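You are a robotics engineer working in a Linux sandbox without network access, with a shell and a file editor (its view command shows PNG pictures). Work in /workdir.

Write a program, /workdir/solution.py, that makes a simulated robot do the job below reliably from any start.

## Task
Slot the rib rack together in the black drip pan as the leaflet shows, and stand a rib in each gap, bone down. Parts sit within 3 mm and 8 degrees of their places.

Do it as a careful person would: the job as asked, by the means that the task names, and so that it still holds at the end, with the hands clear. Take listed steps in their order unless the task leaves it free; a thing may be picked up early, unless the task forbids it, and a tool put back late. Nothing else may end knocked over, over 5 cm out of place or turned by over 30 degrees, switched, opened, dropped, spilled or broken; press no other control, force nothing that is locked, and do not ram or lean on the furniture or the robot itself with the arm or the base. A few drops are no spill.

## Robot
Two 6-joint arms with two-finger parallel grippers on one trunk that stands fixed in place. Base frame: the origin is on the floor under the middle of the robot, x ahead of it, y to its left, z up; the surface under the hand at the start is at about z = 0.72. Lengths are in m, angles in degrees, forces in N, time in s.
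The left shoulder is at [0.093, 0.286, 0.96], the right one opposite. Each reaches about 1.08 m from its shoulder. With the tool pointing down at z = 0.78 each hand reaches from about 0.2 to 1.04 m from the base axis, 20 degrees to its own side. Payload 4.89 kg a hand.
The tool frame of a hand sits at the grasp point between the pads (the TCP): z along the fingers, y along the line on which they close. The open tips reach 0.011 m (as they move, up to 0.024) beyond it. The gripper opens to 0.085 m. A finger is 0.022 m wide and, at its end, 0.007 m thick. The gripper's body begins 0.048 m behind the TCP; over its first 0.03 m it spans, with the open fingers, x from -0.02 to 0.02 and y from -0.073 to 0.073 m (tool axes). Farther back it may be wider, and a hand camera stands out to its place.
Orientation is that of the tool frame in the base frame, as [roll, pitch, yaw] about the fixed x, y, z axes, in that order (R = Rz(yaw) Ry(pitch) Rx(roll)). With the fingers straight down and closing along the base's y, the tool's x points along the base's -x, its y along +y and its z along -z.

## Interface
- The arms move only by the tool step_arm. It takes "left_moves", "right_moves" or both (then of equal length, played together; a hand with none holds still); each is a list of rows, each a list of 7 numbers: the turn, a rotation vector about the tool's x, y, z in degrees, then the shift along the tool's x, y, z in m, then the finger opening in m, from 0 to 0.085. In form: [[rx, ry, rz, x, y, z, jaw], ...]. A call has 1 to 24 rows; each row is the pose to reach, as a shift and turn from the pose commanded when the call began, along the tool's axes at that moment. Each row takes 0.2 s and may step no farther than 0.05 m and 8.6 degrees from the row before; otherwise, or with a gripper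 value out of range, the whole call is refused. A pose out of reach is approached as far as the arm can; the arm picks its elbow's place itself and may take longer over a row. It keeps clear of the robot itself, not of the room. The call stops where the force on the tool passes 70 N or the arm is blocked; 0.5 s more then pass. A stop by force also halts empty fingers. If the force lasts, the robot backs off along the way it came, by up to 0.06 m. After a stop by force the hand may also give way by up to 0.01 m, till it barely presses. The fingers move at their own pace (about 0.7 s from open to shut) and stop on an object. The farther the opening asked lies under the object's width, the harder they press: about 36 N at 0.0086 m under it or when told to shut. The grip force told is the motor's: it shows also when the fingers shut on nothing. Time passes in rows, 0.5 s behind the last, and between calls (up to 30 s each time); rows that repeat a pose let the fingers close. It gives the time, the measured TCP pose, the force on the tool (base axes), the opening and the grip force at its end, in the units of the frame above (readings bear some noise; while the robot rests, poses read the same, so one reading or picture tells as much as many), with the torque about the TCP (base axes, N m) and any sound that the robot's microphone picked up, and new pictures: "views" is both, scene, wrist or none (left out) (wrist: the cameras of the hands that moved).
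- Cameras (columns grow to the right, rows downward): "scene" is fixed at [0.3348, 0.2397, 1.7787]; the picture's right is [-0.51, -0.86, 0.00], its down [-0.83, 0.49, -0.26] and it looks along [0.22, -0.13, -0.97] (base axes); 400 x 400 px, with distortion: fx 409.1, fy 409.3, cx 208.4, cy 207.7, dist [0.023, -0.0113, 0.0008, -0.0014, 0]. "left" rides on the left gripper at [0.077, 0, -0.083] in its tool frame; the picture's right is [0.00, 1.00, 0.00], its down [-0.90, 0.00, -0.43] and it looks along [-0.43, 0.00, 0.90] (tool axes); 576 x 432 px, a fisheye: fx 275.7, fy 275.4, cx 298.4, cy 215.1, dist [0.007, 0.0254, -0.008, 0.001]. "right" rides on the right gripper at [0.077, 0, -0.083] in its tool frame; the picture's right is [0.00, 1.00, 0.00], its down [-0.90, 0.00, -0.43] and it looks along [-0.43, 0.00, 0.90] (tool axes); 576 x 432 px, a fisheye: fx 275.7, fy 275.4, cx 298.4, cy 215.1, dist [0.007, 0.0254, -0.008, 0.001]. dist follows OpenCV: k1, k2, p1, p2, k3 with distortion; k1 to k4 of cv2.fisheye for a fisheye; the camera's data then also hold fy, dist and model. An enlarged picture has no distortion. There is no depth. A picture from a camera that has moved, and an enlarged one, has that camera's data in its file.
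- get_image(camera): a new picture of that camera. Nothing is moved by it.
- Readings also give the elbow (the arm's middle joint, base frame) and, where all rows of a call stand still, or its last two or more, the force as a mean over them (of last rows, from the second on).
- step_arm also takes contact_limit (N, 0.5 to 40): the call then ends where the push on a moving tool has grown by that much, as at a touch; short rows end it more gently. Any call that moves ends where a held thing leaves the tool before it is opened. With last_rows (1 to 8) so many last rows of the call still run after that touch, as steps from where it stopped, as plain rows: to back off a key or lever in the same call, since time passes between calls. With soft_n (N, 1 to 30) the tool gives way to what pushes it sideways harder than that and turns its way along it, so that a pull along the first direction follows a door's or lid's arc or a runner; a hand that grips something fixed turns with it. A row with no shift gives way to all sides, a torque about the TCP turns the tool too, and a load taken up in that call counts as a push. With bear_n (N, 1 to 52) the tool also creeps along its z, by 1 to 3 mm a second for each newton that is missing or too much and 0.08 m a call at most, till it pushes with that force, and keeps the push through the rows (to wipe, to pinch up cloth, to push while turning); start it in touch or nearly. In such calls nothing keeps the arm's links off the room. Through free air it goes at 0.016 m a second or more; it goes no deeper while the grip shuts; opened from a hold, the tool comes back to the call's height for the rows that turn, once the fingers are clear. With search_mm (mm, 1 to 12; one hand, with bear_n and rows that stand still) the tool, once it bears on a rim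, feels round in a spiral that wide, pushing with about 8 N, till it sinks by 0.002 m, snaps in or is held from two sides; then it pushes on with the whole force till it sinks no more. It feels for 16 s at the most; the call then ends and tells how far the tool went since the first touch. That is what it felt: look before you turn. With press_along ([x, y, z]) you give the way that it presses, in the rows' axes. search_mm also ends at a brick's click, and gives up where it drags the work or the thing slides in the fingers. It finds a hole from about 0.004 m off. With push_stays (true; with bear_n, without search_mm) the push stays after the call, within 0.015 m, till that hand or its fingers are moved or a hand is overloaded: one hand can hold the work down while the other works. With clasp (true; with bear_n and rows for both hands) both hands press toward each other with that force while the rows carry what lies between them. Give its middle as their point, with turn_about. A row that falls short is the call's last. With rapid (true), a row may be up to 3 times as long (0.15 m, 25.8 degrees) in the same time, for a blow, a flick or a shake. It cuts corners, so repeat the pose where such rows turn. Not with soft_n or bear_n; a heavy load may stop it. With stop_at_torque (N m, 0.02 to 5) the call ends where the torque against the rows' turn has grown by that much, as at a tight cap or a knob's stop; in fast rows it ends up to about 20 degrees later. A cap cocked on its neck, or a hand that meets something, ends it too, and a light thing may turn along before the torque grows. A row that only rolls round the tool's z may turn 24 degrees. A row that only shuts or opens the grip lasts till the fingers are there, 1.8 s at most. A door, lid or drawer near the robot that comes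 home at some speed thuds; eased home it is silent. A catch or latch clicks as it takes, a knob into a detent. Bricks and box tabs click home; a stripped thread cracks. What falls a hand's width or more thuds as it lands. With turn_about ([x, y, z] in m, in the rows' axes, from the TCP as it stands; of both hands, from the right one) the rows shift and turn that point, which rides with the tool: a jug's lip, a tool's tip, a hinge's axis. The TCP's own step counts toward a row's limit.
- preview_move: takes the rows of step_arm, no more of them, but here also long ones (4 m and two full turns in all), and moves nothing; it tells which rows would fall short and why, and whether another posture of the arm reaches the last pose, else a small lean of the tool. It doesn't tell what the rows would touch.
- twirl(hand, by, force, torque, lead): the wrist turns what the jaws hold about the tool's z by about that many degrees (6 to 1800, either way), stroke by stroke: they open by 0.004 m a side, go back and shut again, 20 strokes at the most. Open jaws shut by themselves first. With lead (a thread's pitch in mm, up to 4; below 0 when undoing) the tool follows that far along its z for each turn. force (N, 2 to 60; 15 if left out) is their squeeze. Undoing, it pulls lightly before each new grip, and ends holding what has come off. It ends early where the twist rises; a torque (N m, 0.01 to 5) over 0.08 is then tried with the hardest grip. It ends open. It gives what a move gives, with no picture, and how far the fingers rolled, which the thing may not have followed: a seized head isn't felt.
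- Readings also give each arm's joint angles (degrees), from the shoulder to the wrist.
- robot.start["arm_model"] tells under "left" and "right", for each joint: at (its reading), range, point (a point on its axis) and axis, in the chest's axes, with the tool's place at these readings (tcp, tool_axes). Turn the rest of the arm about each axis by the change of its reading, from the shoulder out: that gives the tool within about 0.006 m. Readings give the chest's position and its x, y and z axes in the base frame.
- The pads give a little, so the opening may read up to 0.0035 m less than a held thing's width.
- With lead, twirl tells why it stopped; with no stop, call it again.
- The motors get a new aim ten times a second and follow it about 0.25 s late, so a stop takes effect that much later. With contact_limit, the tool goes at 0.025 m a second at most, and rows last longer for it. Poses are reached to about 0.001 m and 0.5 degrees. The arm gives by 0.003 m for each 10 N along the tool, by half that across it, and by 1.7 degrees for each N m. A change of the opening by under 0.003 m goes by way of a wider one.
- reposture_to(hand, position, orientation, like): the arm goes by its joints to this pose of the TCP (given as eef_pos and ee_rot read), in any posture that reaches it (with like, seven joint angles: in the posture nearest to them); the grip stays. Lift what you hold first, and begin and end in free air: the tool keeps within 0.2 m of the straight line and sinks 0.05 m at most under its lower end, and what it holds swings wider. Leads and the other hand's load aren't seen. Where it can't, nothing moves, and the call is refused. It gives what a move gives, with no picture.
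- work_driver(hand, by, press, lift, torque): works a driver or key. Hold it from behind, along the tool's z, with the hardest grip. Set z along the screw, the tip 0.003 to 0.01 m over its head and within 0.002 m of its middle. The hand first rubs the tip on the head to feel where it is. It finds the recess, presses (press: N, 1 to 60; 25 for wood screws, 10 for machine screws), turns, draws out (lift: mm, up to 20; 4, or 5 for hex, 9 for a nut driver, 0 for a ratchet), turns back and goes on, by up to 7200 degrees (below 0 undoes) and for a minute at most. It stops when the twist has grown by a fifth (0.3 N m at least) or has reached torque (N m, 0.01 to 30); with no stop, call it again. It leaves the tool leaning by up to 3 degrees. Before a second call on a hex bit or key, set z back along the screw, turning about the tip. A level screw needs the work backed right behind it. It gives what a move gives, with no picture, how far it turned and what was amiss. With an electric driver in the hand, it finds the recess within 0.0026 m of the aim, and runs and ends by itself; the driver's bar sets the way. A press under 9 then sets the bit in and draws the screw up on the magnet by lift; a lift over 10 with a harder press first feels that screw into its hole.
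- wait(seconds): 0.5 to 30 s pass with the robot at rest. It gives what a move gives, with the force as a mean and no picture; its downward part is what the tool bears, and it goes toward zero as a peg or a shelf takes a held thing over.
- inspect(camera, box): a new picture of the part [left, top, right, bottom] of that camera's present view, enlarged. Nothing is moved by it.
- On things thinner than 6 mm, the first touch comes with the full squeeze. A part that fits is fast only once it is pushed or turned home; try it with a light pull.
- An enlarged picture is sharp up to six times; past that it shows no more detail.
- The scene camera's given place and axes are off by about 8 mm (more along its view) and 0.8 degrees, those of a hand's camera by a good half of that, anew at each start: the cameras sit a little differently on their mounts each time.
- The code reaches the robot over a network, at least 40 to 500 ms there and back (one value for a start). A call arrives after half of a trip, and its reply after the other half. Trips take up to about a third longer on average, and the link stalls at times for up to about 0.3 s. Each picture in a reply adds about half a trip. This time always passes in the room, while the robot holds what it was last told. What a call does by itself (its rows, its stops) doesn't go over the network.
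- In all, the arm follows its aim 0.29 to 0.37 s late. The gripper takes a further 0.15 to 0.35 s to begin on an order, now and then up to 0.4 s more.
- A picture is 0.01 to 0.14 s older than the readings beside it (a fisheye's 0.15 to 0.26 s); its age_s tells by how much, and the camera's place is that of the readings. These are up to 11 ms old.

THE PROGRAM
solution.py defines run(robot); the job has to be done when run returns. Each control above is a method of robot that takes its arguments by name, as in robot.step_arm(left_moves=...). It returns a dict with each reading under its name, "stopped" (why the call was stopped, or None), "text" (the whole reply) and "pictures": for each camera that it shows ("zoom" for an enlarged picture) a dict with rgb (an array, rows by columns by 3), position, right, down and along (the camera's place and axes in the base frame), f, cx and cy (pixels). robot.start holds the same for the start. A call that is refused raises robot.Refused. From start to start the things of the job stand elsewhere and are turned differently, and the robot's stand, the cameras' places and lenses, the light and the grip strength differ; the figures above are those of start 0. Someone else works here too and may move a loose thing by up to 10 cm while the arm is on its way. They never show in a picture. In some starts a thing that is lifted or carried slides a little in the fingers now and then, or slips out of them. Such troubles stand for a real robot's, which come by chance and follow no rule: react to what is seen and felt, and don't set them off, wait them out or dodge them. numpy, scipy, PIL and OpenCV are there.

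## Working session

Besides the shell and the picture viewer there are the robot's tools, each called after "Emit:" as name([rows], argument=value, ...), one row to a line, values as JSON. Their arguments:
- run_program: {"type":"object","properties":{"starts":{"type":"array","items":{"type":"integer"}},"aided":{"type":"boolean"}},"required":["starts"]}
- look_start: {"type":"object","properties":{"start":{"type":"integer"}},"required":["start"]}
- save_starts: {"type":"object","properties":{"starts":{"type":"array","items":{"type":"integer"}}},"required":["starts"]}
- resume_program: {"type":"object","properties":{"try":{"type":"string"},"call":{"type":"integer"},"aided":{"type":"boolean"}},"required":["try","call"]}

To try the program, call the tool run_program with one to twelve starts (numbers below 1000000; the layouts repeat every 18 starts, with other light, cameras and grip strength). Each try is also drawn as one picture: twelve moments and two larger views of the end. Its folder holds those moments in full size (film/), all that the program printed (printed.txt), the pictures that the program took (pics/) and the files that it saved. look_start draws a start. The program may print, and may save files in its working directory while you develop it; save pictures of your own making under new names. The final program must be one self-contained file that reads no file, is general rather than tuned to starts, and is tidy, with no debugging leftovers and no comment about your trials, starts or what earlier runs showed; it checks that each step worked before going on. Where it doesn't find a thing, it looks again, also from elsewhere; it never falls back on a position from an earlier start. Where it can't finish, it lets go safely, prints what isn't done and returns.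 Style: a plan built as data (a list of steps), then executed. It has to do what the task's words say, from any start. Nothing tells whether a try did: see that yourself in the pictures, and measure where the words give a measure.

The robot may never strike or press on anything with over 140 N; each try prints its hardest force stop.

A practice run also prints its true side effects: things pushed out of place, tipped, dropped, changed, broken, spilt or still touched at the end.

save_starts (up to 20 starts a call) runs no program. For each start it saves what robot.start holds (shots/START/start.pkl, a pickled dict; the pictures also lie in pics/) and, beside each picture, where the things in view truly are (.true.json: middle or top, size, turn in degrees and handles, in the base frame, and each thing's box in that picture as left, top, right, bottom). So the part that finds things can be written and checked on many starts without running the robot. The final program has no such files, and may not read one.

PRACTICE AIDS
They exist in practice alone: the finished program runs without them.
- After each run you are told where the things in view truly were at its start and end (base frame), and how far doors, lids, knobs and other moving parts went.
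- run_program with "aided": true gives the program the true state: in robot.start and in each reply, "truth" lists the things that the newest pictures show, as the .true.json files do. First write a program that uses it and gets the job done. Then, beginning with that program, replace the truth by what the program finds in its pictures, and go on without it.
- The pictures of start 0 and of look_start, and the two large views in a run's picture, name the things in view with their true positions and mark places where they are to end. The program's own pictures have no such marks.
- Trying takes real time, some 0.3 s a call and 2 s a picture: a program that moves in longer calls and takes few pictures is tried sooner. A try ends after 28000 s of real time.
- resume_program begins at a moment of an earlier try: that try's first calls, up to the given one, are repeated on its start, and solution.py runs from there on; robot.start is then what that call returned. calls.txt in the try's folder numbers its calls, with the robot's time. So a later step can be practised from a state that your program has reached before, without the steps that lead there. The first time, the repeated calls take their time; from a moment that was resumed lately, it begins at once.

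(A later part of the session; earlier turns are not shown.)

```bash
cd /workdir; ls; ls dev; wc -l src/*.py; ls -d tries/* 2>/dev/null | tail -5; ls -d */ 
```

```text
dev
pics
runs
shots
solution.py
src
start0
tab.py
a1.py
a2.py
acc.py
base.py
brief.py
build.py
cases.py
collect.py
drag1.py
drops.py
ds.py
e1.py
e10.py
e11.py
e12.py
e13.py
e14.py
e15.py
e16.py
e17.py
e2.py
e3.py
e4.py
e5.py
e6.py
e7.py
e8.py
e9.py
ends.py
ev.py
fake.py
fb.py
good_027.txt
good_028.txt
good_039.txt
lg.py
mini.py
mont.py
off.py
off2.py
off3.py
offline.py
p1.py
pl.py
prog.py
rand.py
randmix.py
randplate.py
randplate2.py
randrib.py
rb.py
reach.py
rel.py
shrub.py
slip.py
spy.py
src_039
stub.py
t.py
t2.py
    68 src/00_head.py
   112 src/10_geometry.py
   128 src/20_camera.py
   157 src/30_arm.py
    70 src/40_calibration.py
   146 src/41_fitting.py
    56 src/42_pan.py
    90 src/43_plates.py
   124 src/44_ribs.py
   176 src/45_fallen.py
   105 src/50_moves.py
   202 src/55_looking.py
   222 src/57_grips.py
   197 src/60_handling.py
   230 src/65_job.py
    37 src/70_plan.py
  2120 total
dev/
pics/
runs/
shots/
src/
start0/
```

```bash
cd /workdir; cp dev/good_039.txt solution.py; cat src/00_head.py src/10_geometry.py src/30_arm.py src/50_moves.py
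```

```text
"""Slots the rib rack together in the drip pan and stands a rib in each gap.

The job is the list PLAN at the end of this file. Everything is found with the two hand cameras,
which are first calibrated against the still scene. A pose is a 4 x 4 matrix in the base frame;
a thing's own frame sits at its middle, with x along its length and z up.
"""
from contextlib import suppress
from dataclasses import dataclass, replace
from functools import cache, cached_property
from itertools import combinations, product

import cv2
import numpy as np
from scipy.optimize import least_squares
from scipy.spatial.transform import Rotation

TABLE = 0.72
UP = np.array([0.0, 0.0, 1.0])

# Length, thickness and height of the things.
SIZE = {
    "pan": (0.19, 0.31, 0.024),
    "stand": (0.29, 0.174, 0.021),
    "rail": (0.27, 0.003, 0.036),
    "divider": (0.12, 0.003, 0.064),
    "rib": (0.144, 0.038, 0.052),
    "bone": (0.012, 0.026, 0.018),
    "leaflet": (0.44, 0.08, 0.28),
    "floor": (0.19, 0.31, 0.004),
    "long rim": (0.01, 0.31, 0.024),
    "short rim": (0.19, 0.01, 0.024),
    "clip": (0.016, 0.022, 0.02),
    "rack": (0.13, 0.29, 0.2),
    "gripper": (0.04, 0.146, 0.174),
}
BEARERS = ("stand", "floor", "long rim", "short rim", "clip")
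LEAFLET_LEAN = 20
ROUNDING = {"rib": 0.009}
CHAMFER = {"rail": 0.0, "divider": 0.016}
# Height of a part's foot over the table where it belongs, its way down from where it may first touch,
# and from where it has least play.
SEAT_FOOT = {"rail": 0.004, "divider": 0.010, "rib": 0.040}
ENTRY = {"rail": 0.018, "divider": 0.030, "rib": 0.034}
NARROWS = {"rail": 0.018, "divider": 0.014, "rib": 0.0}
GROOVES = (-0.07, -0.035, 0.0, 0.035, 0.07)
GROOVE_FOOT = 0.008


class Trouble(Exception):
    """A step cannot be finished."""


@dataclass(eq=False)
class Thing:
    kind: str
    pose: np.ndarray
    fumbles: int = 0

    @property
    def size(self):
        return np.array(SIZE[self.kind])

    @property
    def place(self):
        return self.pose[:3, 3]

    def at(self, pose):
        return Thing(self.kind, pose)
# ---------------------------------------------------------------- geometry

def shift(x=0.0, y=0.0, z=0.0):
    pose = np.eye(4)
    pose[:3, 3] = x, y, z
    return pose


def turn(axis, degrees):
    i, j = {"x": (1, 2), "y": (2, 0), "z": (0, 1)}[axis]
    c, s = np.cos(np.radians(degrees)), np.sin(np.radians(degrees))
    pose = np.eye(4)
    pose[i, i], pose[i, j], pose[j, i], pose[j, j] = c, -s, s, c
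    return pose


def twist(vector):
    """The pose made of a shift (m) and a rotation vector (radians)."""
    pose = shift(*vector[:3])
    pose[:3, :3] = Rotation.from_rotvec(vector[3:]).as_matrix()
    return pose


def untwist(pose):
    return np.r_[pose[:3, 3], Rotation.from_matrix(pose[:3, :3]).as_rotvec()]


def inverse(pose):
    return np.linalg.inv(pose)


def carry(pose, points):
    return np.asarray(points, float) @ pose[:3, :3].T + pose[:3, 3]


def unit(vectors):
    return vectors / np.maximum(np.linalg.norm(vectors, axis=-1, keepdims=True), 1e-12)


def raised(pose, height):
    return shift(z=height) @ pose


def moved(pose, way):
    return shift(*way) @ pose


def sweep(pose, way):
    """Poses close together on a straight way."""
    return [moved(pose, share * way) for share in np.linspace(0, 1, int(np.linalg.norm(way) / 0.003) + 2)]


def heading(pose):
    """The yaw of a thing or a tool, read from its y axis."""
    return np.degrees(np.arctan2(-pose[0, 1], pose[1, 1]))


def levelled(pose):
    """The level pose at the same place whose x axis heads the same way."""
    return shift(*pose[:3, 3]) @ turn("z", np.degrees(np.arctan2(pose[1, 0], pose[0, 0])))


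def tilt(pose, axis=2):
    """The angle between one of a pose's axes and straight up."""
    return np.degrees(np.arccos(np.clip(pose[2, axis], -1, 1)))


def apart(a, b):
    """Distance and angle between two poses."""
    change = untwist(inverse(a) @ b)
    return np.linalg.norm(change[:3]), np.degrees(np.linalg.norm(change[3:]))


def downward(yaw=0.0, pitch=0.0, roll=0.0):
    """A tool that points down; pitch leans its tips toward +x, roll toward +y."""
    return turn("z", yaw) @ turn("x", roll) @ turn("y", 180 - pitch)


def between(a, b, share):
    """A pose on the way from a to b; the yaw never passes through the robot's own direction."""
    yaw_a, yaw_b = heading(a), heading(b)
    lean_a, lean_b = (turn("z", -yaw_a) @ a)[:3, :3], (turn("z", -yaw_b) @ b)[:3, :3]
    change = Rotation.from_matrix(lean_a.T @ lean_b).as_rotvec()
    pose = shift(*(a[:3, 3] + share * (b[:3, 3] - a[:3, 3])))
    pose[:3, :3] = (turn("z", yaw_a + share * (yaw_b - yaw_a))[:3, :3] @ lean_a
                    @ Rotation.from_rotvec(share * change).as_matrix())
    return pose


def nearest_on(path, pose):
    """The pose on a path that lies nearest to this one."""
    stops = [between(a, b, share) for a, b in zip(path, path[1:]) for share in np.linspace(0, 1, 13)]
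    return min(stops, key=lambda stop: np.linalg.norm(stop[:3, 3] - pose[:3, 3]))


def box_distance(points, thing):
    """Signed distance of points from a thing's bounding box."""
    radius = ROUNDING.get(thing.kind, 0.0)
    beyond = np.abs(carry(inverse(thing.pose), points)) - thing.size / 2 + radius
    return np.linalg.norm(np.maximum(beyond, 0), axis=-1) + np.minimum(beyond.max(axis=-1), 0) - radius


def half_height(thing):
    return np.abs(thing.pose[2, :3]) @ thing.size / 2


def lattice(*ranges):
    return np.array(list(product(*ranges)), float)


def body_points(thing):
    return carry(thing.pose, thing.size * lattice(np.linspace(-0.5, 0.5, 41), (-0.4, 0.4), np.linspace(-0.45, 0.45, 9)))
# ---------------------------------------------------------------- arms

PARKED = {"left": shift(0.36, 0.38, 1.05) @ downward(), "right": shift(0.42, -0.55, 1.05) @ downward()}
FINGER_TIP = 0.024
CAMERA = np.array([0.077, 0.0, -0.083])


def tip_reach(opening):
    """How far the finger tips stand out beyond the TCP at this opening."""
    return FINGER_TIP - 0.057 * (1 - np.sqrt(1 - ((opening / 2 - 0.005) / 0.057) ** 2))


@cache
def hand_points(opening, sink=0.0):
    """Points on the fingers, knuckles, body and camera, in the tool frame; all but the tips lower by `sink`."""
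    tip, half = tip_reach(opening), opening / 2
    # The lowest points lie too close together for a plate to pass between them.
    across = np.linspace(-0.011, 0.011, 9)
    one_side = np.vstack([
        lattice(across, half + np.array([0.001, 0.0035, 0.0065]), [tip]),
        lattice(across, half + np.linspace(0.0065, 0.013, 4), [tip - 0.0065]),
        lattice(across[::2], half + np.array([0.0065, 0.013]), tip - np.array([0.015, 0.025])),
        lattice(np.linspace(-0.019, 0.019, 5), half + np.linspace(0.012, 0.032, 8), [tip - 0.046]),
        lattice((-0.02, 0.0, 0.02), (0.02, 0.04, 0.06, min(0.073, 0.062 + half / 3)), (-0.05, -0.075)),
    ])
    camera = CAMERA + lattice((-0.02, 0.0, 0.02), (-0.018, 0.0, 0.018), (-0.02, 0.02))
    flange = lattice((-0.03, 0.03), (-0.03, 0.03), (-0.11, -0.15))
    return np.minimum(np.vstack([one_side, one_side * [1, -1, 1], camera, flange]) + (0, 0, sink), (1, 1, tip))


def gripper_pieces(opening):
    """Convex pieces that together cover what a hand's camera sees of its gripper."""
    tip, half = tip_reach(opening), opening / 2
    finger = lattice((-0.012, 0.012), half + np.array([-0.001, 0.008]), (tip + 0.001, tip - 0.04))
    back = lattice((-0.012, 0.012), half + np.array([0.0, 0.014]), (tip - 0.007, tip - 0.04))
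    knuckle = lattice((-0.018, 0.018), half + np.array([-0.002, 0.032]), (tip - 0.042, tip - 0.055))
    links = lattice((-0.02, 0.02), (0.008, 0.07), (-0.07, -0.09))
    side = [np.vstack([finger, back]), np.vstack([back[1::2], knuckle]), np.vstack([knuckle, links])]
    return side + [piece * [1, -1, 1] for piece in side] + [lattice((0, 0.036), (-0.04, 0, 0.04), (-0.069, -0.09))]


class Hand:
    """One arm with its gripper and camera. `aim` is the pose that it was last told."""

    STRETCH = 0.803

    def __init__(self, robot, side):
        self.robot, self.side = robot, side
        self.outward = 1 if side == "left" else -1
        model = robot.start["arm_model"][side]
        self.base = np.array(model["point"][0]) + robot.start["chest position"]
        self.reply = robot.start
        self.aim, self.readings = self.measured, 1
        self.jaw = min(self.width, 0.085)
        self.mount = np.eye(4)
        self.load = self.held = None

    @property
    def measured(self):
        pose = shift(*self.reply[self.side + "_eef_pos"])
        pose[:3, :3] = Rotation.from_euler("xyz", self.reply[self.side + "_ee_rot"], degrees=True).as_matrix()
        return pose

    @property
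    def width(self):
        return self.reply[self.side + "_width"]

    @property
    def force(self):
        return np.array(self.reply[self.side + "_force"])

    @property
    def parked(self):
        return apart(self.aim, PARKED[self.side])[0] < 0.02

    def span(self, thing):
        """How wide a thing is between the pads."""
        return thing.size[np.abs(self.held[:3, 1]).argmax()]

    def holds(self, thing):
        return abs(self.width - self.span(thing)) < (0.0018 if self.span(thing) < 0.01 else 0.007)

    def limb(self, tool):
        """Elbow, first wrist joint and sideways axis of the arm, and how far it is stretched."""
        wrist = tool[:3, 3] - 0.242 * tool[:3, 2]
        x, y, _ = wrist - self.base
        angle = np.arctan2(y, x) + self.outward * np.arcsin(min(1.0, 0.134 / np.hypot(x, y)))
        side = np.array([-np.sin(angle), np.cos(angle), 0.0])
        joint = wrist - 0.1 * unit(np.cross(tool[:3, 2], side)) + 0.134 * self.outward * side
        stretch = np.linalg.norm(joint - self.base)
        line = (joint - self.base) / stretch
        along = (0.425 ** 2 - 0.392 ** 2 + stretch ** 2) / (2 * stretch)
        rise = np.sqrt(max(0.425 ** 2 - along ** 2, 0.0))
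        elbow = self.base + along * line + rise * unit(UP - line[2] * line)
        return elbow, joint, self.outward * side, stretch

    def reaches(self, tool):
        return self.limb(tool)[3] < self.STRETCH

    def play(self, poses, **options):
        """Runs through poses, one a row. Returns why the arm stopped, or None."""
        for first in range(0, len(poses), 24):
            part, back = poses[first:first + 24], inverse(self.aim)
            changes = [untwist(back @ pose) for pose in part]
            rows = [[*map(float, np.degrees(c[3:])), *map(float, c[:3]), float(self.jaw)] for c in changes]
            self.reply = self.robot.step_arm(**{self.side + "_moves": rows}, **options)
            stopped = self.reply["stopped"] or ("out of reach" if "out of reach" in self.reply["text"] else None)
            if stopped:
                on_line = "row's line" in stopped
                self.aim = nearest_on([self.aim] + part, self.measured) if on_line else self.measured
                self.readings = 1 if on_line else 0
                return stopped
            # The aim is not told after a stop, so it is averaged from the readings that follow.
            self.readings = min(self.readings + 1, 8)
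            error = untwist(inverse(part[-1]) @ self.measured)
            loaded = np.linalg.norm(self.force) > 4.5
            self.aim = part[-1] @ twist(error * (0 if loaded else 1 / self.readings))
        return None

    def move(self, *goals, step=0.04, settle=0, **options):
        """Moves through the goals in straight lines, then rests for `settle` rows."""
        poses, last = [], self.aim
        for goal in goals:
            distance, angle = apart(last, goal)
            angle = max(angle, abs(heading(goal) - heading(last)))
            count = int(np.ceil(max(distance / step, angle / 6.5, 1)))
            poses += [between(last, goal, k / count) for k in range(1, count + 1)]
            last = goal
        return self.play(poses + [last] * settle, **options)

    def trimmed(self, goal):
        """What to aim at so that the tool comes to a goal nearby, given how far it is off its aim now."""
        return goal @ inverse(self.measured) @ self.aim

    def press(self, poses, force, **options):
        """Runs through poses while it presses straight down with this force."""
        self.play(poses, bear_n=force, press_along=[float(part) for part in -self.aim[2, :3]], **options)
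        self.aim, self.readings = self.measured, 0

    def bear_down(self, width):
        """Bears down lightly; with a width (mm), it also feels round in a spiral till the held part sinks."""
        search = dict(search_mm=width) if width else {}
        self.press([self.aim] * (2 if width else 10), 8, **search)

    def drag(self, way):
        """Presses on what lies under the finger tips and draws it along."""
        self.press([moved(self.aim, share * way) for share in np.linspace(-0.2, 1.05, 24).clip(0, 1)], 16)

    def set_jaw(self, opening):
        self.jaw = opening
        return self.play([self.aim])

    def view(self, reply, name):
        return View(self, reply["pictures"][name], self.measured, self.width)

    def look(self):
        return self.view(self.robot.get_image(camera=self.side), self.side)
# ---------------------------------------------------------------- getting about

CARRY_FOOT = TABLE + 0.115
SHRUB_CORNER = np.array([-0.23, 0.452])


def clearance(tools, opening, things, sink=0.0):
    """The least distance of a hand from the things and the table, in any of these poses."""
    points = np.vstack([carry(tool, hand_points(opening, sink)) for tool in tools])
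    least = points[:, 2].min() - TABLE
    for thing in things:
        low = points[:, 2] < thing.place[2] + half_height(thing) + least
        least = box_distance(points[low], thing).min(initial=least)
    return least


class Mover:
    """Moves the hands about the table, clear of the shrub, the leaflet and each other."""

    def __init__(self, robot):
        self.hands = {side: Hand(robot, side) for side in ("right", "left")}
        self.shrub = self.leaflet = None

    def other(self, hand):
        return self.hands["left" if hand.side == "right" else "right"]

    def room(self, hand, tool):
        """Free space between an arm and the shrub at the table's left end."""
        if self.shrub is None:
            return 1.0
        elbow, joint, side, _ = hand.limb(tool)
        share = np.linspace(0, 1, 15)[:, None]
        points = np.vstack([elbow + share * (joint - elbow) - 0.007 * side, joint + 0.02 * side, tool[:3, 3]])
        radius = np.r_[0.062 - 0.016 * share[:, 0] ** 2, 0.043, 0.075]
        short = self.shrub - points[:, :2]
        return (np.linalg.norm(np.maximum(short, 0), axis=1) + np.minimum(short.max(axis=1), 0) - radius).min()

    def within_reach(self, hand, tool):
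        """The nearest pose with the same orientation that the arm can take with room to spare."""
        home = unit((hand.base - tool[:3, 3]) * [1, 1, 0])
        tall = [self.leaflet] if self.leaflet else []
        for distance, way in product(np.arange(0, 0.4, 0.02), (home, [0, -1, 0], [-1, 0, 0])):
            pose = moved(tool, distance * np.array(way))
            if (hand.limb(pose)[3] < hand.STRETCH - 0.01 and self.room(hand, pose) > 0.02
                    and clearance([pose], 0.085, tall) > 0.03):
                return pose
        return PARKED[hand.side]

    def route(self, hand, goal):
        """Poses that lead to the goal by the shortest of a few ways that keep off the shrub, leaflet and other hand."""
        start, escape = hand.aim, []
        if self.room(hand, start) < -0.004:
            start = self.within_reach(hand, start)
            escape = [start]

        def margins(pose):
            sheet = clearance([pose], hand.jaw, [self.leaflet]) if self.leaflet else 1.0
            own_side = hand.outward * (pose[1, 3] - self.other(hand).aim[1, 3])
            return np.array([self.room(hand, pose), sheet, hand.STRETCH + 0.03 - hand.limb(pose)[3], own_side])

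        wanted = np.minimum(np.minimum(margins(start), margins(goal)), 0.025) - 0.002
        asides = [shift(0, -0.1), shift(-0.08, -0.16), shift(-0.12, 0)]
        ways = [[]] + [[aside @ end] for aside in asides for end in (goal, start)]
        ways += [[one @ start, other @ goal] for one, other in product(asides, asides)]

        def shortfall(vias):
            path = [start, *vias, goal]
            poses = [between(a, b, share) for a, b in zip(path, path[1:]) for share in np.linspace(0.08, 1, 12)]
            return max(max((wanted - margins(pose)).max() for pose in poses), 0)

        best = next((vias for vias in ways if shortfall(vias) == 0), None)
        return [*escape, *(min(ways, key=shortfall) if best is None else best), goal]

    def go(self, hand, goal, settle=0):
        """Goes to a pose in the free air over the table; after a stop, once more from a little higher."""
        for _ in range(2):
            if not hand.move(*self.route(hand, goal), settle=settle):
                return
            if hand.load and not hand.holds(hand.load):
                return
            hand.move(raised(hand.aim, 0.03))
        raise Trouble(f"the {hand.side} hand's way is blocked")

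    def travel(self, hand, goal, settle=2):
        self.park(self.other(hand))
        self.go(hand, goal, settle)

    def park(self, hand):
        if not hand.parked:
            self.go(hand, PARKED[hand.side])

    def nearer_hand(self, point):
        tool = shift(point[0], point[1], TABLE + 0.2) @ downward()
        return min(self.hands.values(),
                   key=lambda hand: apart(self.within_reach(hand, tool), tool)[0] + 0.03 * hand.parked)

    def view_from(self, hand, point, distance, yaw=0, pitch=0, roll=0):
        """A picture of a point, taken from that distance or from as near as the arm can."""
        tool = downward(yaw, pitch, roll)
        tool[:3, 3] = point - tool[:3, :3] @ (distance * unit(np.array([-0.25, 0, 0.97])) + CAMERA)
        tool[2, 3] = max(tool[2, 3], TABLE + (0.25 if hand.load else 0.16))
        if not hand.load:
            hand.jaw = 0.085
        self.travel(hand, self.within_reach(hand, tool))
        return hand.look()
```

```bash
cd /workdir; cat src/57_grips.py src/60_handling.py
```

```text
# ---------------------------------------------------------------- choosing a grip or a push

# The ways in which a part may be gripped, the plainest first: lean along and across it, place along it, depth, opening.
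GRIPS = {
    "rail": ((0, 12, -12, 24), (0,), (0, 0.015, -0.015, 0.03, -0.03), (0.018, 0.014), (0.018,)),
    "divider": ((0, 15, 30, 38, 45), (0,), (0, -0.012, -0.024), (0.028, 0.022), (0.02,)),
    "rib": ((0, 15, -15, 28, -28), (0,), (0, 0.02, -0.02), (0.016, 0.013), (0.06, 0.052, 0.046, 0.043)),
    "placed rib": ((0, 15, -15, 28, -28), (0,), (0, 0.02, -0.02), (0.01,), (0.05, 0.046, 0.043)),
    "far rib": ((0, 15, -15, 28, -28), (0, 10, -10, 18, -18, 25, -25), (0, 0.02, -0.02), (0.032, 0.026),
                (0.07, 0.06, 0.052)),
    "stray rail": ((0, 15), (0,), (0, 0.022, -0.022, 0.036, -0.036, 0.05, -0.05), (0.018, 0.013), (0.018, 0.012)),
    "stray divider": ((0, 15, 30), (0,), (0, 0.022, -0.022, 0.034, -0.034), (0.028, 0.02, 0.015), (0.02, 0.014)),
    "stray rib": ((0, 15, -15, 28, -28, 38), (0,), (0, 0.022, -0.022), (0.016, 0.013), (0.066, 0.054, 0.044)),
    "lying rail": ((0,), (0,), (0.028, -0.028, 0.04, -0.04, 0.014, -0.014, 0), (0,), (0.048, 0.043)),
    "lying divider": ((0,), (0,), (0.028, -0.028, 0.016, -0.016), (0,), (0.075, 0.071)),
    "lying rib": ((0, 15, 28), (0,), (0.028, -0.028, 0.04, -0.04), (0.026, 0.02), (0.076, 0.066, 0.06)),
}
# Where a part may pass from hand to hand: shift ahead of the pan's middle, shift to the left, yaw.
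STATIONS = [(x, y, yaw) for yaw in (0, 35, -35) for x, y in ((0, 0), (-0.07, -0.05), (-0.07, -0.16), (-0.04, -0.26))]


@dataclass
class Grip:
    """`local` is the tool in the thing's frame, and `up` the way in that frame from which it comes.

    The open fingers come in `aside` of that place. `goal` is where the grip brings the thing, `reverse`
    says that it arrives end for end, and `then` is the grip with which the other hand takes it over there.
    """

    hand: Hand
    local: np.ndarray
    up: np.ndarray
    aside: float
    opening: float
    goal: np.ndarray
    reverse: bool
    cost: float
    then: "Grip" = None

    def tool(self, thing, short=0.0):
        return thing.pose @ moved(self.local, short * self.up + (0, self.aside, 0))


def grip_pose(size, pitch, roll, offset, depth):
    """The tool in a thing's frame, with its lowest finger corner `depth` under the thing's top."""
    lean = downward(0, pitch, roll)
    tips = carry(lean, lattice((-0.011, 0.011), (-size[1] / 2, size[1] / 2), [tip_reach(size[1])]))
    return shift(offset - 0.012 * lean[0, 2], -0.012 * lean[1, 2], size[2] / 2 - depth - tips[:, 2].min()) @ lean


def lift_to_carry(thing):
    """How far a thing has to rise to pass over everything on the table."""
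    return max(CARRY_FOOT - thing.place[2] + half_height(thing), 0.05)


def first_of(plans):
    return next(filter(None, plans), None)


def cheapest(plans):
    return min(filter(None, plans), key=lambda plan: plan.cost, default=None)


def squared(found, planned):
    """The planned hold of a thing, moved and leaned in the pads' plane to where the tool was found."""
    error = untwist(inverse(planned) @ found)
    return planned @ twist(error * [1, 0, 1, 0, 1, 0])


@dataclass
class Push:
    """A stroke of the shut fingers, against a thing's side or `on_top` of it."""

    hand: Hand
    thing: Thing
    tool: np.ndarray
    stroke: np.ndarray
    on_top: bool = False
    cost: float = 0.0


class Planner(Watcher):
    """Chooses how to get hold of a part."""

    def allows(self, hand, tool):
        """Whether an arm can take a pose, clear of the shrub and with its wrist clear of all on the table."""
        _, joint, side, stretch = hand.limb(tool)
        if stretch > hand.STRETCH or joint[2] < TABLE + 0.105 or self.room(hand, tool) <= 0:
            return False
        wrist = joint - np.outer((0, 0.067, 0.134), side)
        return joint[2] > CARRY_FOOT + 0.07 or all(box_distance(wrist, thing).min() > 0.08 for thing in self.things())

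    def choose_grip(self, thing, goal, others, ways, side=0, hands=None, end=0):
        """The plainest grip with which one arm can take the thing and bring it to the goal, or None.

        `side` turns the grip about the thing's length, for a thing that does not stand the right way up;
        the sign of `end` asks for a hold toward that end of the goal.
        """
        ways, face = GRIPS[ways], turn("x", side)
        size = thing.size[[0, 2, 1]] if side % 180 else thing.size
        options = sorted(((pitch / 25) ** 2 + 0.1 * (pitch < 0) + abs(roll) / 7 + abs(abs(offset) - ways[2][0]) / 0.015
                          + (ways[3][0] - depth) / 0.006 + (ways[4][0] - opening) / 0.012,
                          pitch, roll, offset, depth, opening)
                         for pitch, roll, offset, depth, opening in product(*ways))
        rises, best = (lift_to_carry(thing), lift_to_carry(thing.at(goal))), None
        # A thing that is nearly at its goal is approached from there, where its neighbours leave most room.
        miss = carry(inverse(thing.pose), goal[:3, 3])
        aside = np.clip(miss[1], -0.002, 0.002) if np.linalg.norm(miss) < 0.008 else 0.0
        for (cost, *shape, opening), half_turn in product(options, (0, 180)):
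            if best and cost >= best.cost:
                break
            local = face @ turn("z", half_turn) @ grip_pose(size, *shape)
            take, gap = thing.pose @ shift(y=aside) @ local, None
            for hand, reverse in product(hands or self.hands.values(), (False, True)):
                put = goal @ turn("z", 180 * reverse) @ local
                poses = [take, put, raised(take, rises[0]), raised(put, rises[1])]
                yaws = np.abs([heading(take), heading(put)])
                if (yaws.max() > (150 if side else 125) or max(take[2, 2], put[2, 2]) > -0.5
                        or end * carry(inverse(goal), put[:3, 3])[0] < -0.001
                        or not all(self.allows(hand, pose) for pose in poses)):
                    continue
                if gap is None:
                    way_in = sweep(take, 0.03 * (thing.pose @ face)[:3, 2])
                    gap = clearance(way_in, opening, others, 0.007 * (size[2] < 0.01))
                least = min(gap, clearance([put], round(size[1] + 0.004, 4), others) + 0.003)
                room = min(self.room(hand, pose) for pose in poses)
                total = (cost + max(0.02 - room, 0) / 0.015 + max(0.004 - least, 0) / 0.001 + yaws.sum() / 400
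                         + 0.3 * hand.parked)
                if least > 0 and (best is None or total < best.cost):
                    best = Grip(hand, local, face[:3, 2], aside, opening, goal, reverse, total)
        return best

    def choose_turn(self, thing, goal, others, side):
        """The grips with which a thing on its side is stood up: it passes from hand to hand, leaning halfway."""
        def crowd(station):
            below = np.array([*station[:2, 3], TABLE + 0.05])
            return sum(box_distance(below, other) < 0.06 for other in others if other.kind in ("rib", "divider"))

        best = None
        stations = [shift(*(self.pan.place[:2] + (x, y)), CARRY_FOOT + 0.04) @ turn("z", yaw) for x, y, yaw in STATIONS]
        # A rib is not passed on over the rack or other ribs if there is room elsewhere.
        for number, level in enumerate(sorted(stations, key=crowd) if thing.kind == "rib" else stations):
            if best and best.cost < 4 + 0.3 * number:
                break
            for giver, end in product(self.hands.values(), (-1, 1)):
                station = level @ turn("x", 45 * giver.outward)
                grip = self.choose_grip(thing, station, others, "lying " + thing.kind, side, [giver], end)
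                if grip:
                    tool = station @ turn("z", 180 * grip.reverse) @ grip.local
                    body = Thing("gripper", tool @ shift(z=FINGER_TIP - SIZE["gripper"][2] / 2))
                    grip.then = self.choose_grip(thing.at(station), goal, [body, *others], "stray " + thing.kind,
                                                 0, [self.other(giver)])
                if grip and grip.then:
                    grip.cost += grip.then.cost + 0.3 * number
                    best = cheapest([best, grip])
        return best

    def plan_grip(self, thing, goal, others=None):
        """The best way to bring a part to its goal however it lies, or None."""
        others = self.things(but=thing) if others is None else others
        if thing.fumbles > 1:
            return None
        if tilt(thing.pose) < 5 and thing not in self.strays:
            return self.choose_grip(thing, goal, others, thing.kind)
        direct = tilt(thing.pose) < 58 and self.choose_grip(thing, goal, others, "stray " + thing.kind)
        return direct or cheapest(self.choose_turn(thing, goal, others, side) for side in (90, -90)
                                  if tilt(thing.pose @ turn("x", side)) < 50)

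    def stroke_from(self, thing, tip, yaw, pitch, stroke, others):
        """The stroke that shut fingers make from this place, by the arm that has most room for it, or None."""
        tool = shift(*tip + 0.011 * abs(np.sin(np.radians(pitch))) * UP) @ downward(yaw, pitch) @ shift(z=-FINGER_TIP)
        poses = [raised(pose, rise) for pose in (tool, moved(tool, stroke)) for rise in (0, 0.08)]
        hands = [hand for hand in self.hands.values() if all(self.allows(hand, pose) for pose in poses)]
        if (hands and abs(heading(tool)) < 150
                and clearance(sweep(raised(tool, 0.005), 0.045 * UP), 0, [thing, *others]) > 0.003
                and clearance(sweep(raised(tool, 0.005), stroke), 0, others) > 0.003):
            return Push(max(hands, key=lambda hand: self.room(hand, tool)), thing, tool, stroke)
        return None

    def choose_push(self, thing, others, way, spots):
        """The plainest way to push a thing along at one of these spots on its side, or None."""
        ahead, bearing = unit(way), np.degrees(np.arctan2(way[1], way[0]))
        yaws = (90, -90, 0, 180, 65, -65, 115, -115, 45, -45, 135, -135)
        return first_of(self.stroke_from(thing, spot - gap * ahead - 0.002 * UP, bearing + yaw, pitch,
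                                         way + (gap - 0.01) * ahead, others)
                        for pitch, gap, spot, yaw in product((0, -28, 28, -38, 38, -48, 48), (0.02, 0.03), spots, yaws))

    def choose_drag(self, plate, others, way):
        """The plainest way to draw a flat plate along from on top, or None; pushing fingers would ride up on it."""
        spots = carry(plate.pose, np.outer((0, 0.1, -0.1, 0.2, -0.2), (plate.size[0], 0, 0))) + 0.002 * UP
        push = first_of(self.stroke_from(plate, spot, yaw, pitch, way, others)
                        for pitch, spot, yaw in product((0, 15, 30), spots, (0, 45, -45, 90, -90)))
        return push and replace(push, on_top=True)

    def slides_freely(self, thing, others, way):
        """Whether a thing can slide this way without running into another or toward the table's edges."""
        path = np.array([body_points(thing.at(pose)) for pose in sweep(thing.pose, way)])
        gaps = [box_distance(path, other).min(axis=1) for other in others if box_distance(thing.place, other) < 0.3]
        before, after = (np.abs(place - self.pan.place) - (0.14, 0.3, 1) for place in (thing.place, thing.place + way))
        return (all(gap.min() > min(gap[0], 0.004) - 0.003 for gap in gaps)
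                and (after <= np.maximum(before, 0) + 0.005).all())

    def plan_push(self, thing, goal):
        """The push after which a part is easiest to grip; failing that, one that makes it lie differently."""
        others, half, best = self.things(but=thing), thing.size / 2, None
        axes = [0] + [axis for axis in (1, 2) if abs(thing.pose[2, axis]) < 0.5 and half[axis] > 0.01]
        for distance, axis, sign in product((0.025, 0.04, 0.06, 0.1, 0.15, 0.18), axes, (1, -1)):
            way = distance * unit(sign * thing.pose[:3, axis] * [1, 1, 0])
            if best and best.cost < distance / 0.06 or not self.slides_freely(thing, others, way):
                continue
            asides = np.outer((0, 0.02, -0.02), (1, 0, 0)) if axis else np.outer((0, -0.4, -0.7), (0, 0, half[2]))
            spots = carry(thing.pose, asides - sign * half * np.eye(3)[axis])
            flat = thing.kind != "rib" and abs(thing.pose[2, 1]) > 0.96
            push = flat and self.choose_drag(thing, others, way) or self.choose_push(thing, others, way, spots)
            if push:
                after = thing.at(moved(thing.pose, way))
                on_stand = [(np.abs(carry(inverse(self.stand.pose), place)[:2]) < self.stand.size[:2] / 2 - 0.015).all()
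                            for place in (thing.place, after.place)]
                grip = on_stand[0] == on_stand[1] and self.plan_grip(after, goal, others)
                push.cost = grip.cost + distance / 0.06 if grip else 30 + abs(distance - 0.06)
                best = cheapest([best, push])
        return best
# ---------------------------------------------------------------- taking and setting down

class Dropped(Exception):
    """A part has left the fingers on the way, over this place."""

    def __init__(self, place):
        super().__init__()
        self.place = place


class Handler(Planner):
    """Takes, carries and sets down the parts. A hand's `held` is its tool in the frame of its `load`."""

    def knows(self, thing):
        return thing in self.stock + self.strays + self.ribs

    def forget(self, thing):
        for group in (self.stock, self.strays, self.ribs):
            if thing in group:
                group.remove(thing)

    def take(self, thing, grip):
        """Grips a thing and lifts it. Returns the hand that has it then, or None."""
        if not self.get_hold(thing, grip):
            return None
        self.lift(thing, grip)
        return self.hand_over(grip.hand, grip) if grip.then else grip.hand

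    def get_hold(self, thing, grip):
        """Looks at a thing from ever nearer and grips it. Returns whether the hand holds it."""
        hand, views = grip.hand, []
        over = grip.tool(thing, 0.04)
        over = raised(over, max(lift_to_carry(thing) - 0.06, CARRY_FOOT - TABLE - clearance([over], 0.05, []), 0.01))
        hand.jaw = max(grip.opening, 0.05)
        for pose in [self.within_reach(hand, shift(y=-0.09) @ over)] * (thing.kind != "rib") + [over]:
            self.travel(hand, pose)
            views.append(hand.look())
        off = self.confirm(thing, views)
        if off is not None and off < 0.012:
            hand.jaw = grip.opening
            hand.move(grip.tool(thing, 0.04), settle=2)
            off = self.confirm(thing, views + [hand.look()])
            if off is not None and off < 0.004:
                if self.close_on(thing, grip):
                    return True
                thing.fumbles += 1
            hand.move(grip.tool(thing, 0.04), step=0.012)
            hand.move(raised(hand.aim, max(over[2, 3] - hand.aim[2, 3], 0)))
        if off is None:
            self.forget(thing)
        return False

    def close_on(self, thing, grip):
        """Brings the fingers round a thing and shuts them. Returns whether they hold it."""
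        hand, flat = grip.hand, np.abs(grip.up) @ thing.size < 0.01
        hand.move(grip.tool(thing, 0.034))
        touched = hand.move(grip.tool(thing), step=0.005, contact_limit=6)
        if touched and not (flat and apart(hand.measured, grip.tool(thing))[0] < 0.003):
            return False
        hand.held = grip.local
        # A flat plate is pinched by its edges: the tips feel for what bears it, and grow longer as they shut.
        if flat and (touched or hand.move(grip.tool(thing, -0.009), step=0.002, contact_limit=3)):
            hand.move(hand.aim @ shift(z=tip_reach(grip.opening) - tip_reach(hand.span(thing)) + 0.001))
        hand.set_jaw(max(hand.span(thing) - 0.012, 0))
        if not hand.holds(thing):
            hand.set_jaw(grip.opening)
            return False
        # The pads centre the thing and square it to themselves; along them it stays where it was.
        hand.held = turn("z", 180 * grip.reverse) @ squared(inverse(thing.pose) @ hand.measured, grip.local)
        return True

    def lift(self, thing, grip):
        hand, out = grip.hand, 0.02 * thing.pose[:3, :3] @ grip.up
        hand.load, rise = thing, lift_to_carry(thing)
        thing.pose = thing.pose @ turn("z", 180 * grip.reverse)
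        self.forget(thing)
        hand.move(moved(hand.aim, out), step=0.01)
        self.carry(hand, raised(hand.aim, rise - out[2]))

    def hand_over(self, giver, grip):
        """Passes the held thing to the other hand, which grips it from its top. Returns that hand."""
        taker = grip.then.hand
        self.carry(giver, grip.goal @ giver.held, settle=2)
        for _ in range(3):
            thing = giver.load.at(giver.measured @ inverse(giver.held))
            taker.jaw = grip.then.opening
            self.go(taker, grip.then.tool(thing, 0.09))
            held = self.close_on(thing, grip.then)
            if held:
                break
            taker.move(grip.then.tool(thing, 0.09), step=0.015)
            giver.play([giver.aim])
            self.check_hold(giver)
        else:
            raise Trouble("a part does not pass from hand to hand")
        taker.load, giver.load = thing.at(grip.then.goal), None
        giver.set_jaw(grip.opening)
        giver.move(giver.aim @ shift(z=-0.03), step=0.01)
        giver.move(giver.aim @ shift(z=-0.08))
        return taker

    def check_hold(self, hand):
        if not hand.holds(hand.load):
            hand.load = None
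            raise Dropped(hand.measured[:3, 3])

    def carry(self, hand, goal, settle=0):
        self.check_hold(hand)
        self.travel(hand, goal, settle)
        self.check_hold(hand)

    def follow_slide(self, hand, view):
        """Notes how a rib has slid between the pads."""
        rib = Thing("rib", hand.measured @ inverse(hand.held))
        pose, share, count = refine_rib(rib, [view], (), (0.01, 0, 0.01, 0, 0.08, 0), (0.012, 0.006, 0.003, 0.0015))
        if share > 0.6 and count > 30:
            hand.held = inverse(pose) @ hand.measured

    def lower(self, hand, step):
        """Brings the held part over its seat and lowers it till it touches. Returns the tool's pose for the seat."""
        part = hand.load
        self.carry(hand, raised(self.seat(step) @ hand.held, lift_to_carry(part.at(self.seat(step)))), settle=2)
        view = hand.look()
        if part.kind == "rib":
            self.follow_slide(hand, view)
        self.check_pan(view)
        goal = self.seat(step) @ hand.held
        self.carry(hand, raised(goal, lift_to_carry(part.at(self.seat(step)))))
        self.carry(hand, raised(goal, ENTRY[part.kind] + 0.018))
        if not hand.move(raised(goal, NARROWS[part.kind] + 0.004), step=0.004, contact_limit=5):
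            over = hand.trimmed(raised(goal, NARROWS[part.kind] + 0.003))
            hand.move(over, hand.trimmed(raised(goal, -0.002)), step=0.003, contact_limit=5)
        return goal

    def work_in(self, hand, goal, width):
        """Presses a plate that has caught on a rim and feels for its slot. Returns how far it stays short."""
        def short():
            return hand.measured[2, 3] - goal[2, 3]

        for spiral in (0, width, width, width):
            before = short()
            if before < 0.0025 or not hand.holds(hand.load):
                break
            hand.bear_down(spiral)
            self.pan_dragged = self.pan_dragged or spiral > 0
            if spiral and before - short() < 0.002:
                break
        return short()

    def let_go(self, hand):
        hand.load = None
        hand.set_jaw(hand.width + (0.0034 if hand.width > 0.01 else 0.009))
        hand.move(raised(hand.aim, 0.036), step=0.012)

    def set_down(self, hand, place):
        """Lowers the held thing onto this place and lets go."""
        thing, goal = hand.load, place @ hand.held
        self.carry(hand, raised(goal, lift_to_carry(thing.at(place))))
        self.carry(hand, raised(goal, 0.03))
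        hand.move(raised(goal, -0.012), step=0.004, contact_limit=5)
        self.let_go(hand)
        hand.move(raised(hand.aim, 0.05))
        thing.pose = place

    def feel_height(self, hand, step):
        """Presses lightly on a plate. Returns how far its top stands over where it belongs, or None."""
        seat, size = self.seat(step), SIZE[step.part]
        choices = [seat @ turn("z", half) @ grip_pose(size, pitch, 0, 0.014 * (step.part == "rail"), 0)
                   for pitch in (0, 15, 30) for half in (0, 180)]
        tool = min(choices, key=lambda pose: ((abs(heading(pose) - heading(hand.aim)) > 60)
                                              + (not hand.reaches(raised(pose, 0.085)))))
        hand.jaw = 0.0
        hand.move(raised(hand.aim, 0.012), raised(tool, max(hand.aim[2, 3] - tool[2, 3], 0.03)), settle=2)
        touched = hand.move(raised(tool, -0.005), step=0.003, contact_limit=6)
        height = hand.measured[2, 3] - tool[2, 3]
        hand.move(raised(tool, 0.085))
        return height if touched else None

    def shove(self, push):
        """Moves a thing along with the shut fingers, as far as it goes easily. Returns where it should be then."""
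        hand, tool = push.hand, push.tool
        hand.jaw = 0.0
        self.travel(hand, raised(tool, max(CARRY_FOOT + 0.02 - tool[2, 3], 0.08)))
        hand.move(raised(tool, 0.045))
        touched = hand.move(raised(tool, -0.008 * push.on_top), step=0.005, contact_limit=5)
        arrived = hand.aim[2, 3] < tool[2, 3] + 0.005
        if push.on_top:
            if touched and arrived:
                hand.drag(push.stroke)
        elif arrived:
            if touched:
                hand.move(raised(hand.aim, 0.001))
            hand.move(moved(hand.aim, push.stroke), step=0.005, contact_limit=6)
            hand.move(moved(hand.aim, -0.006 * unit(push.stroke)))
        hand.move(raised(hand.aim, 0.09))
        self.forget(push.thing)
        return push.thing.place + push.stroke
```

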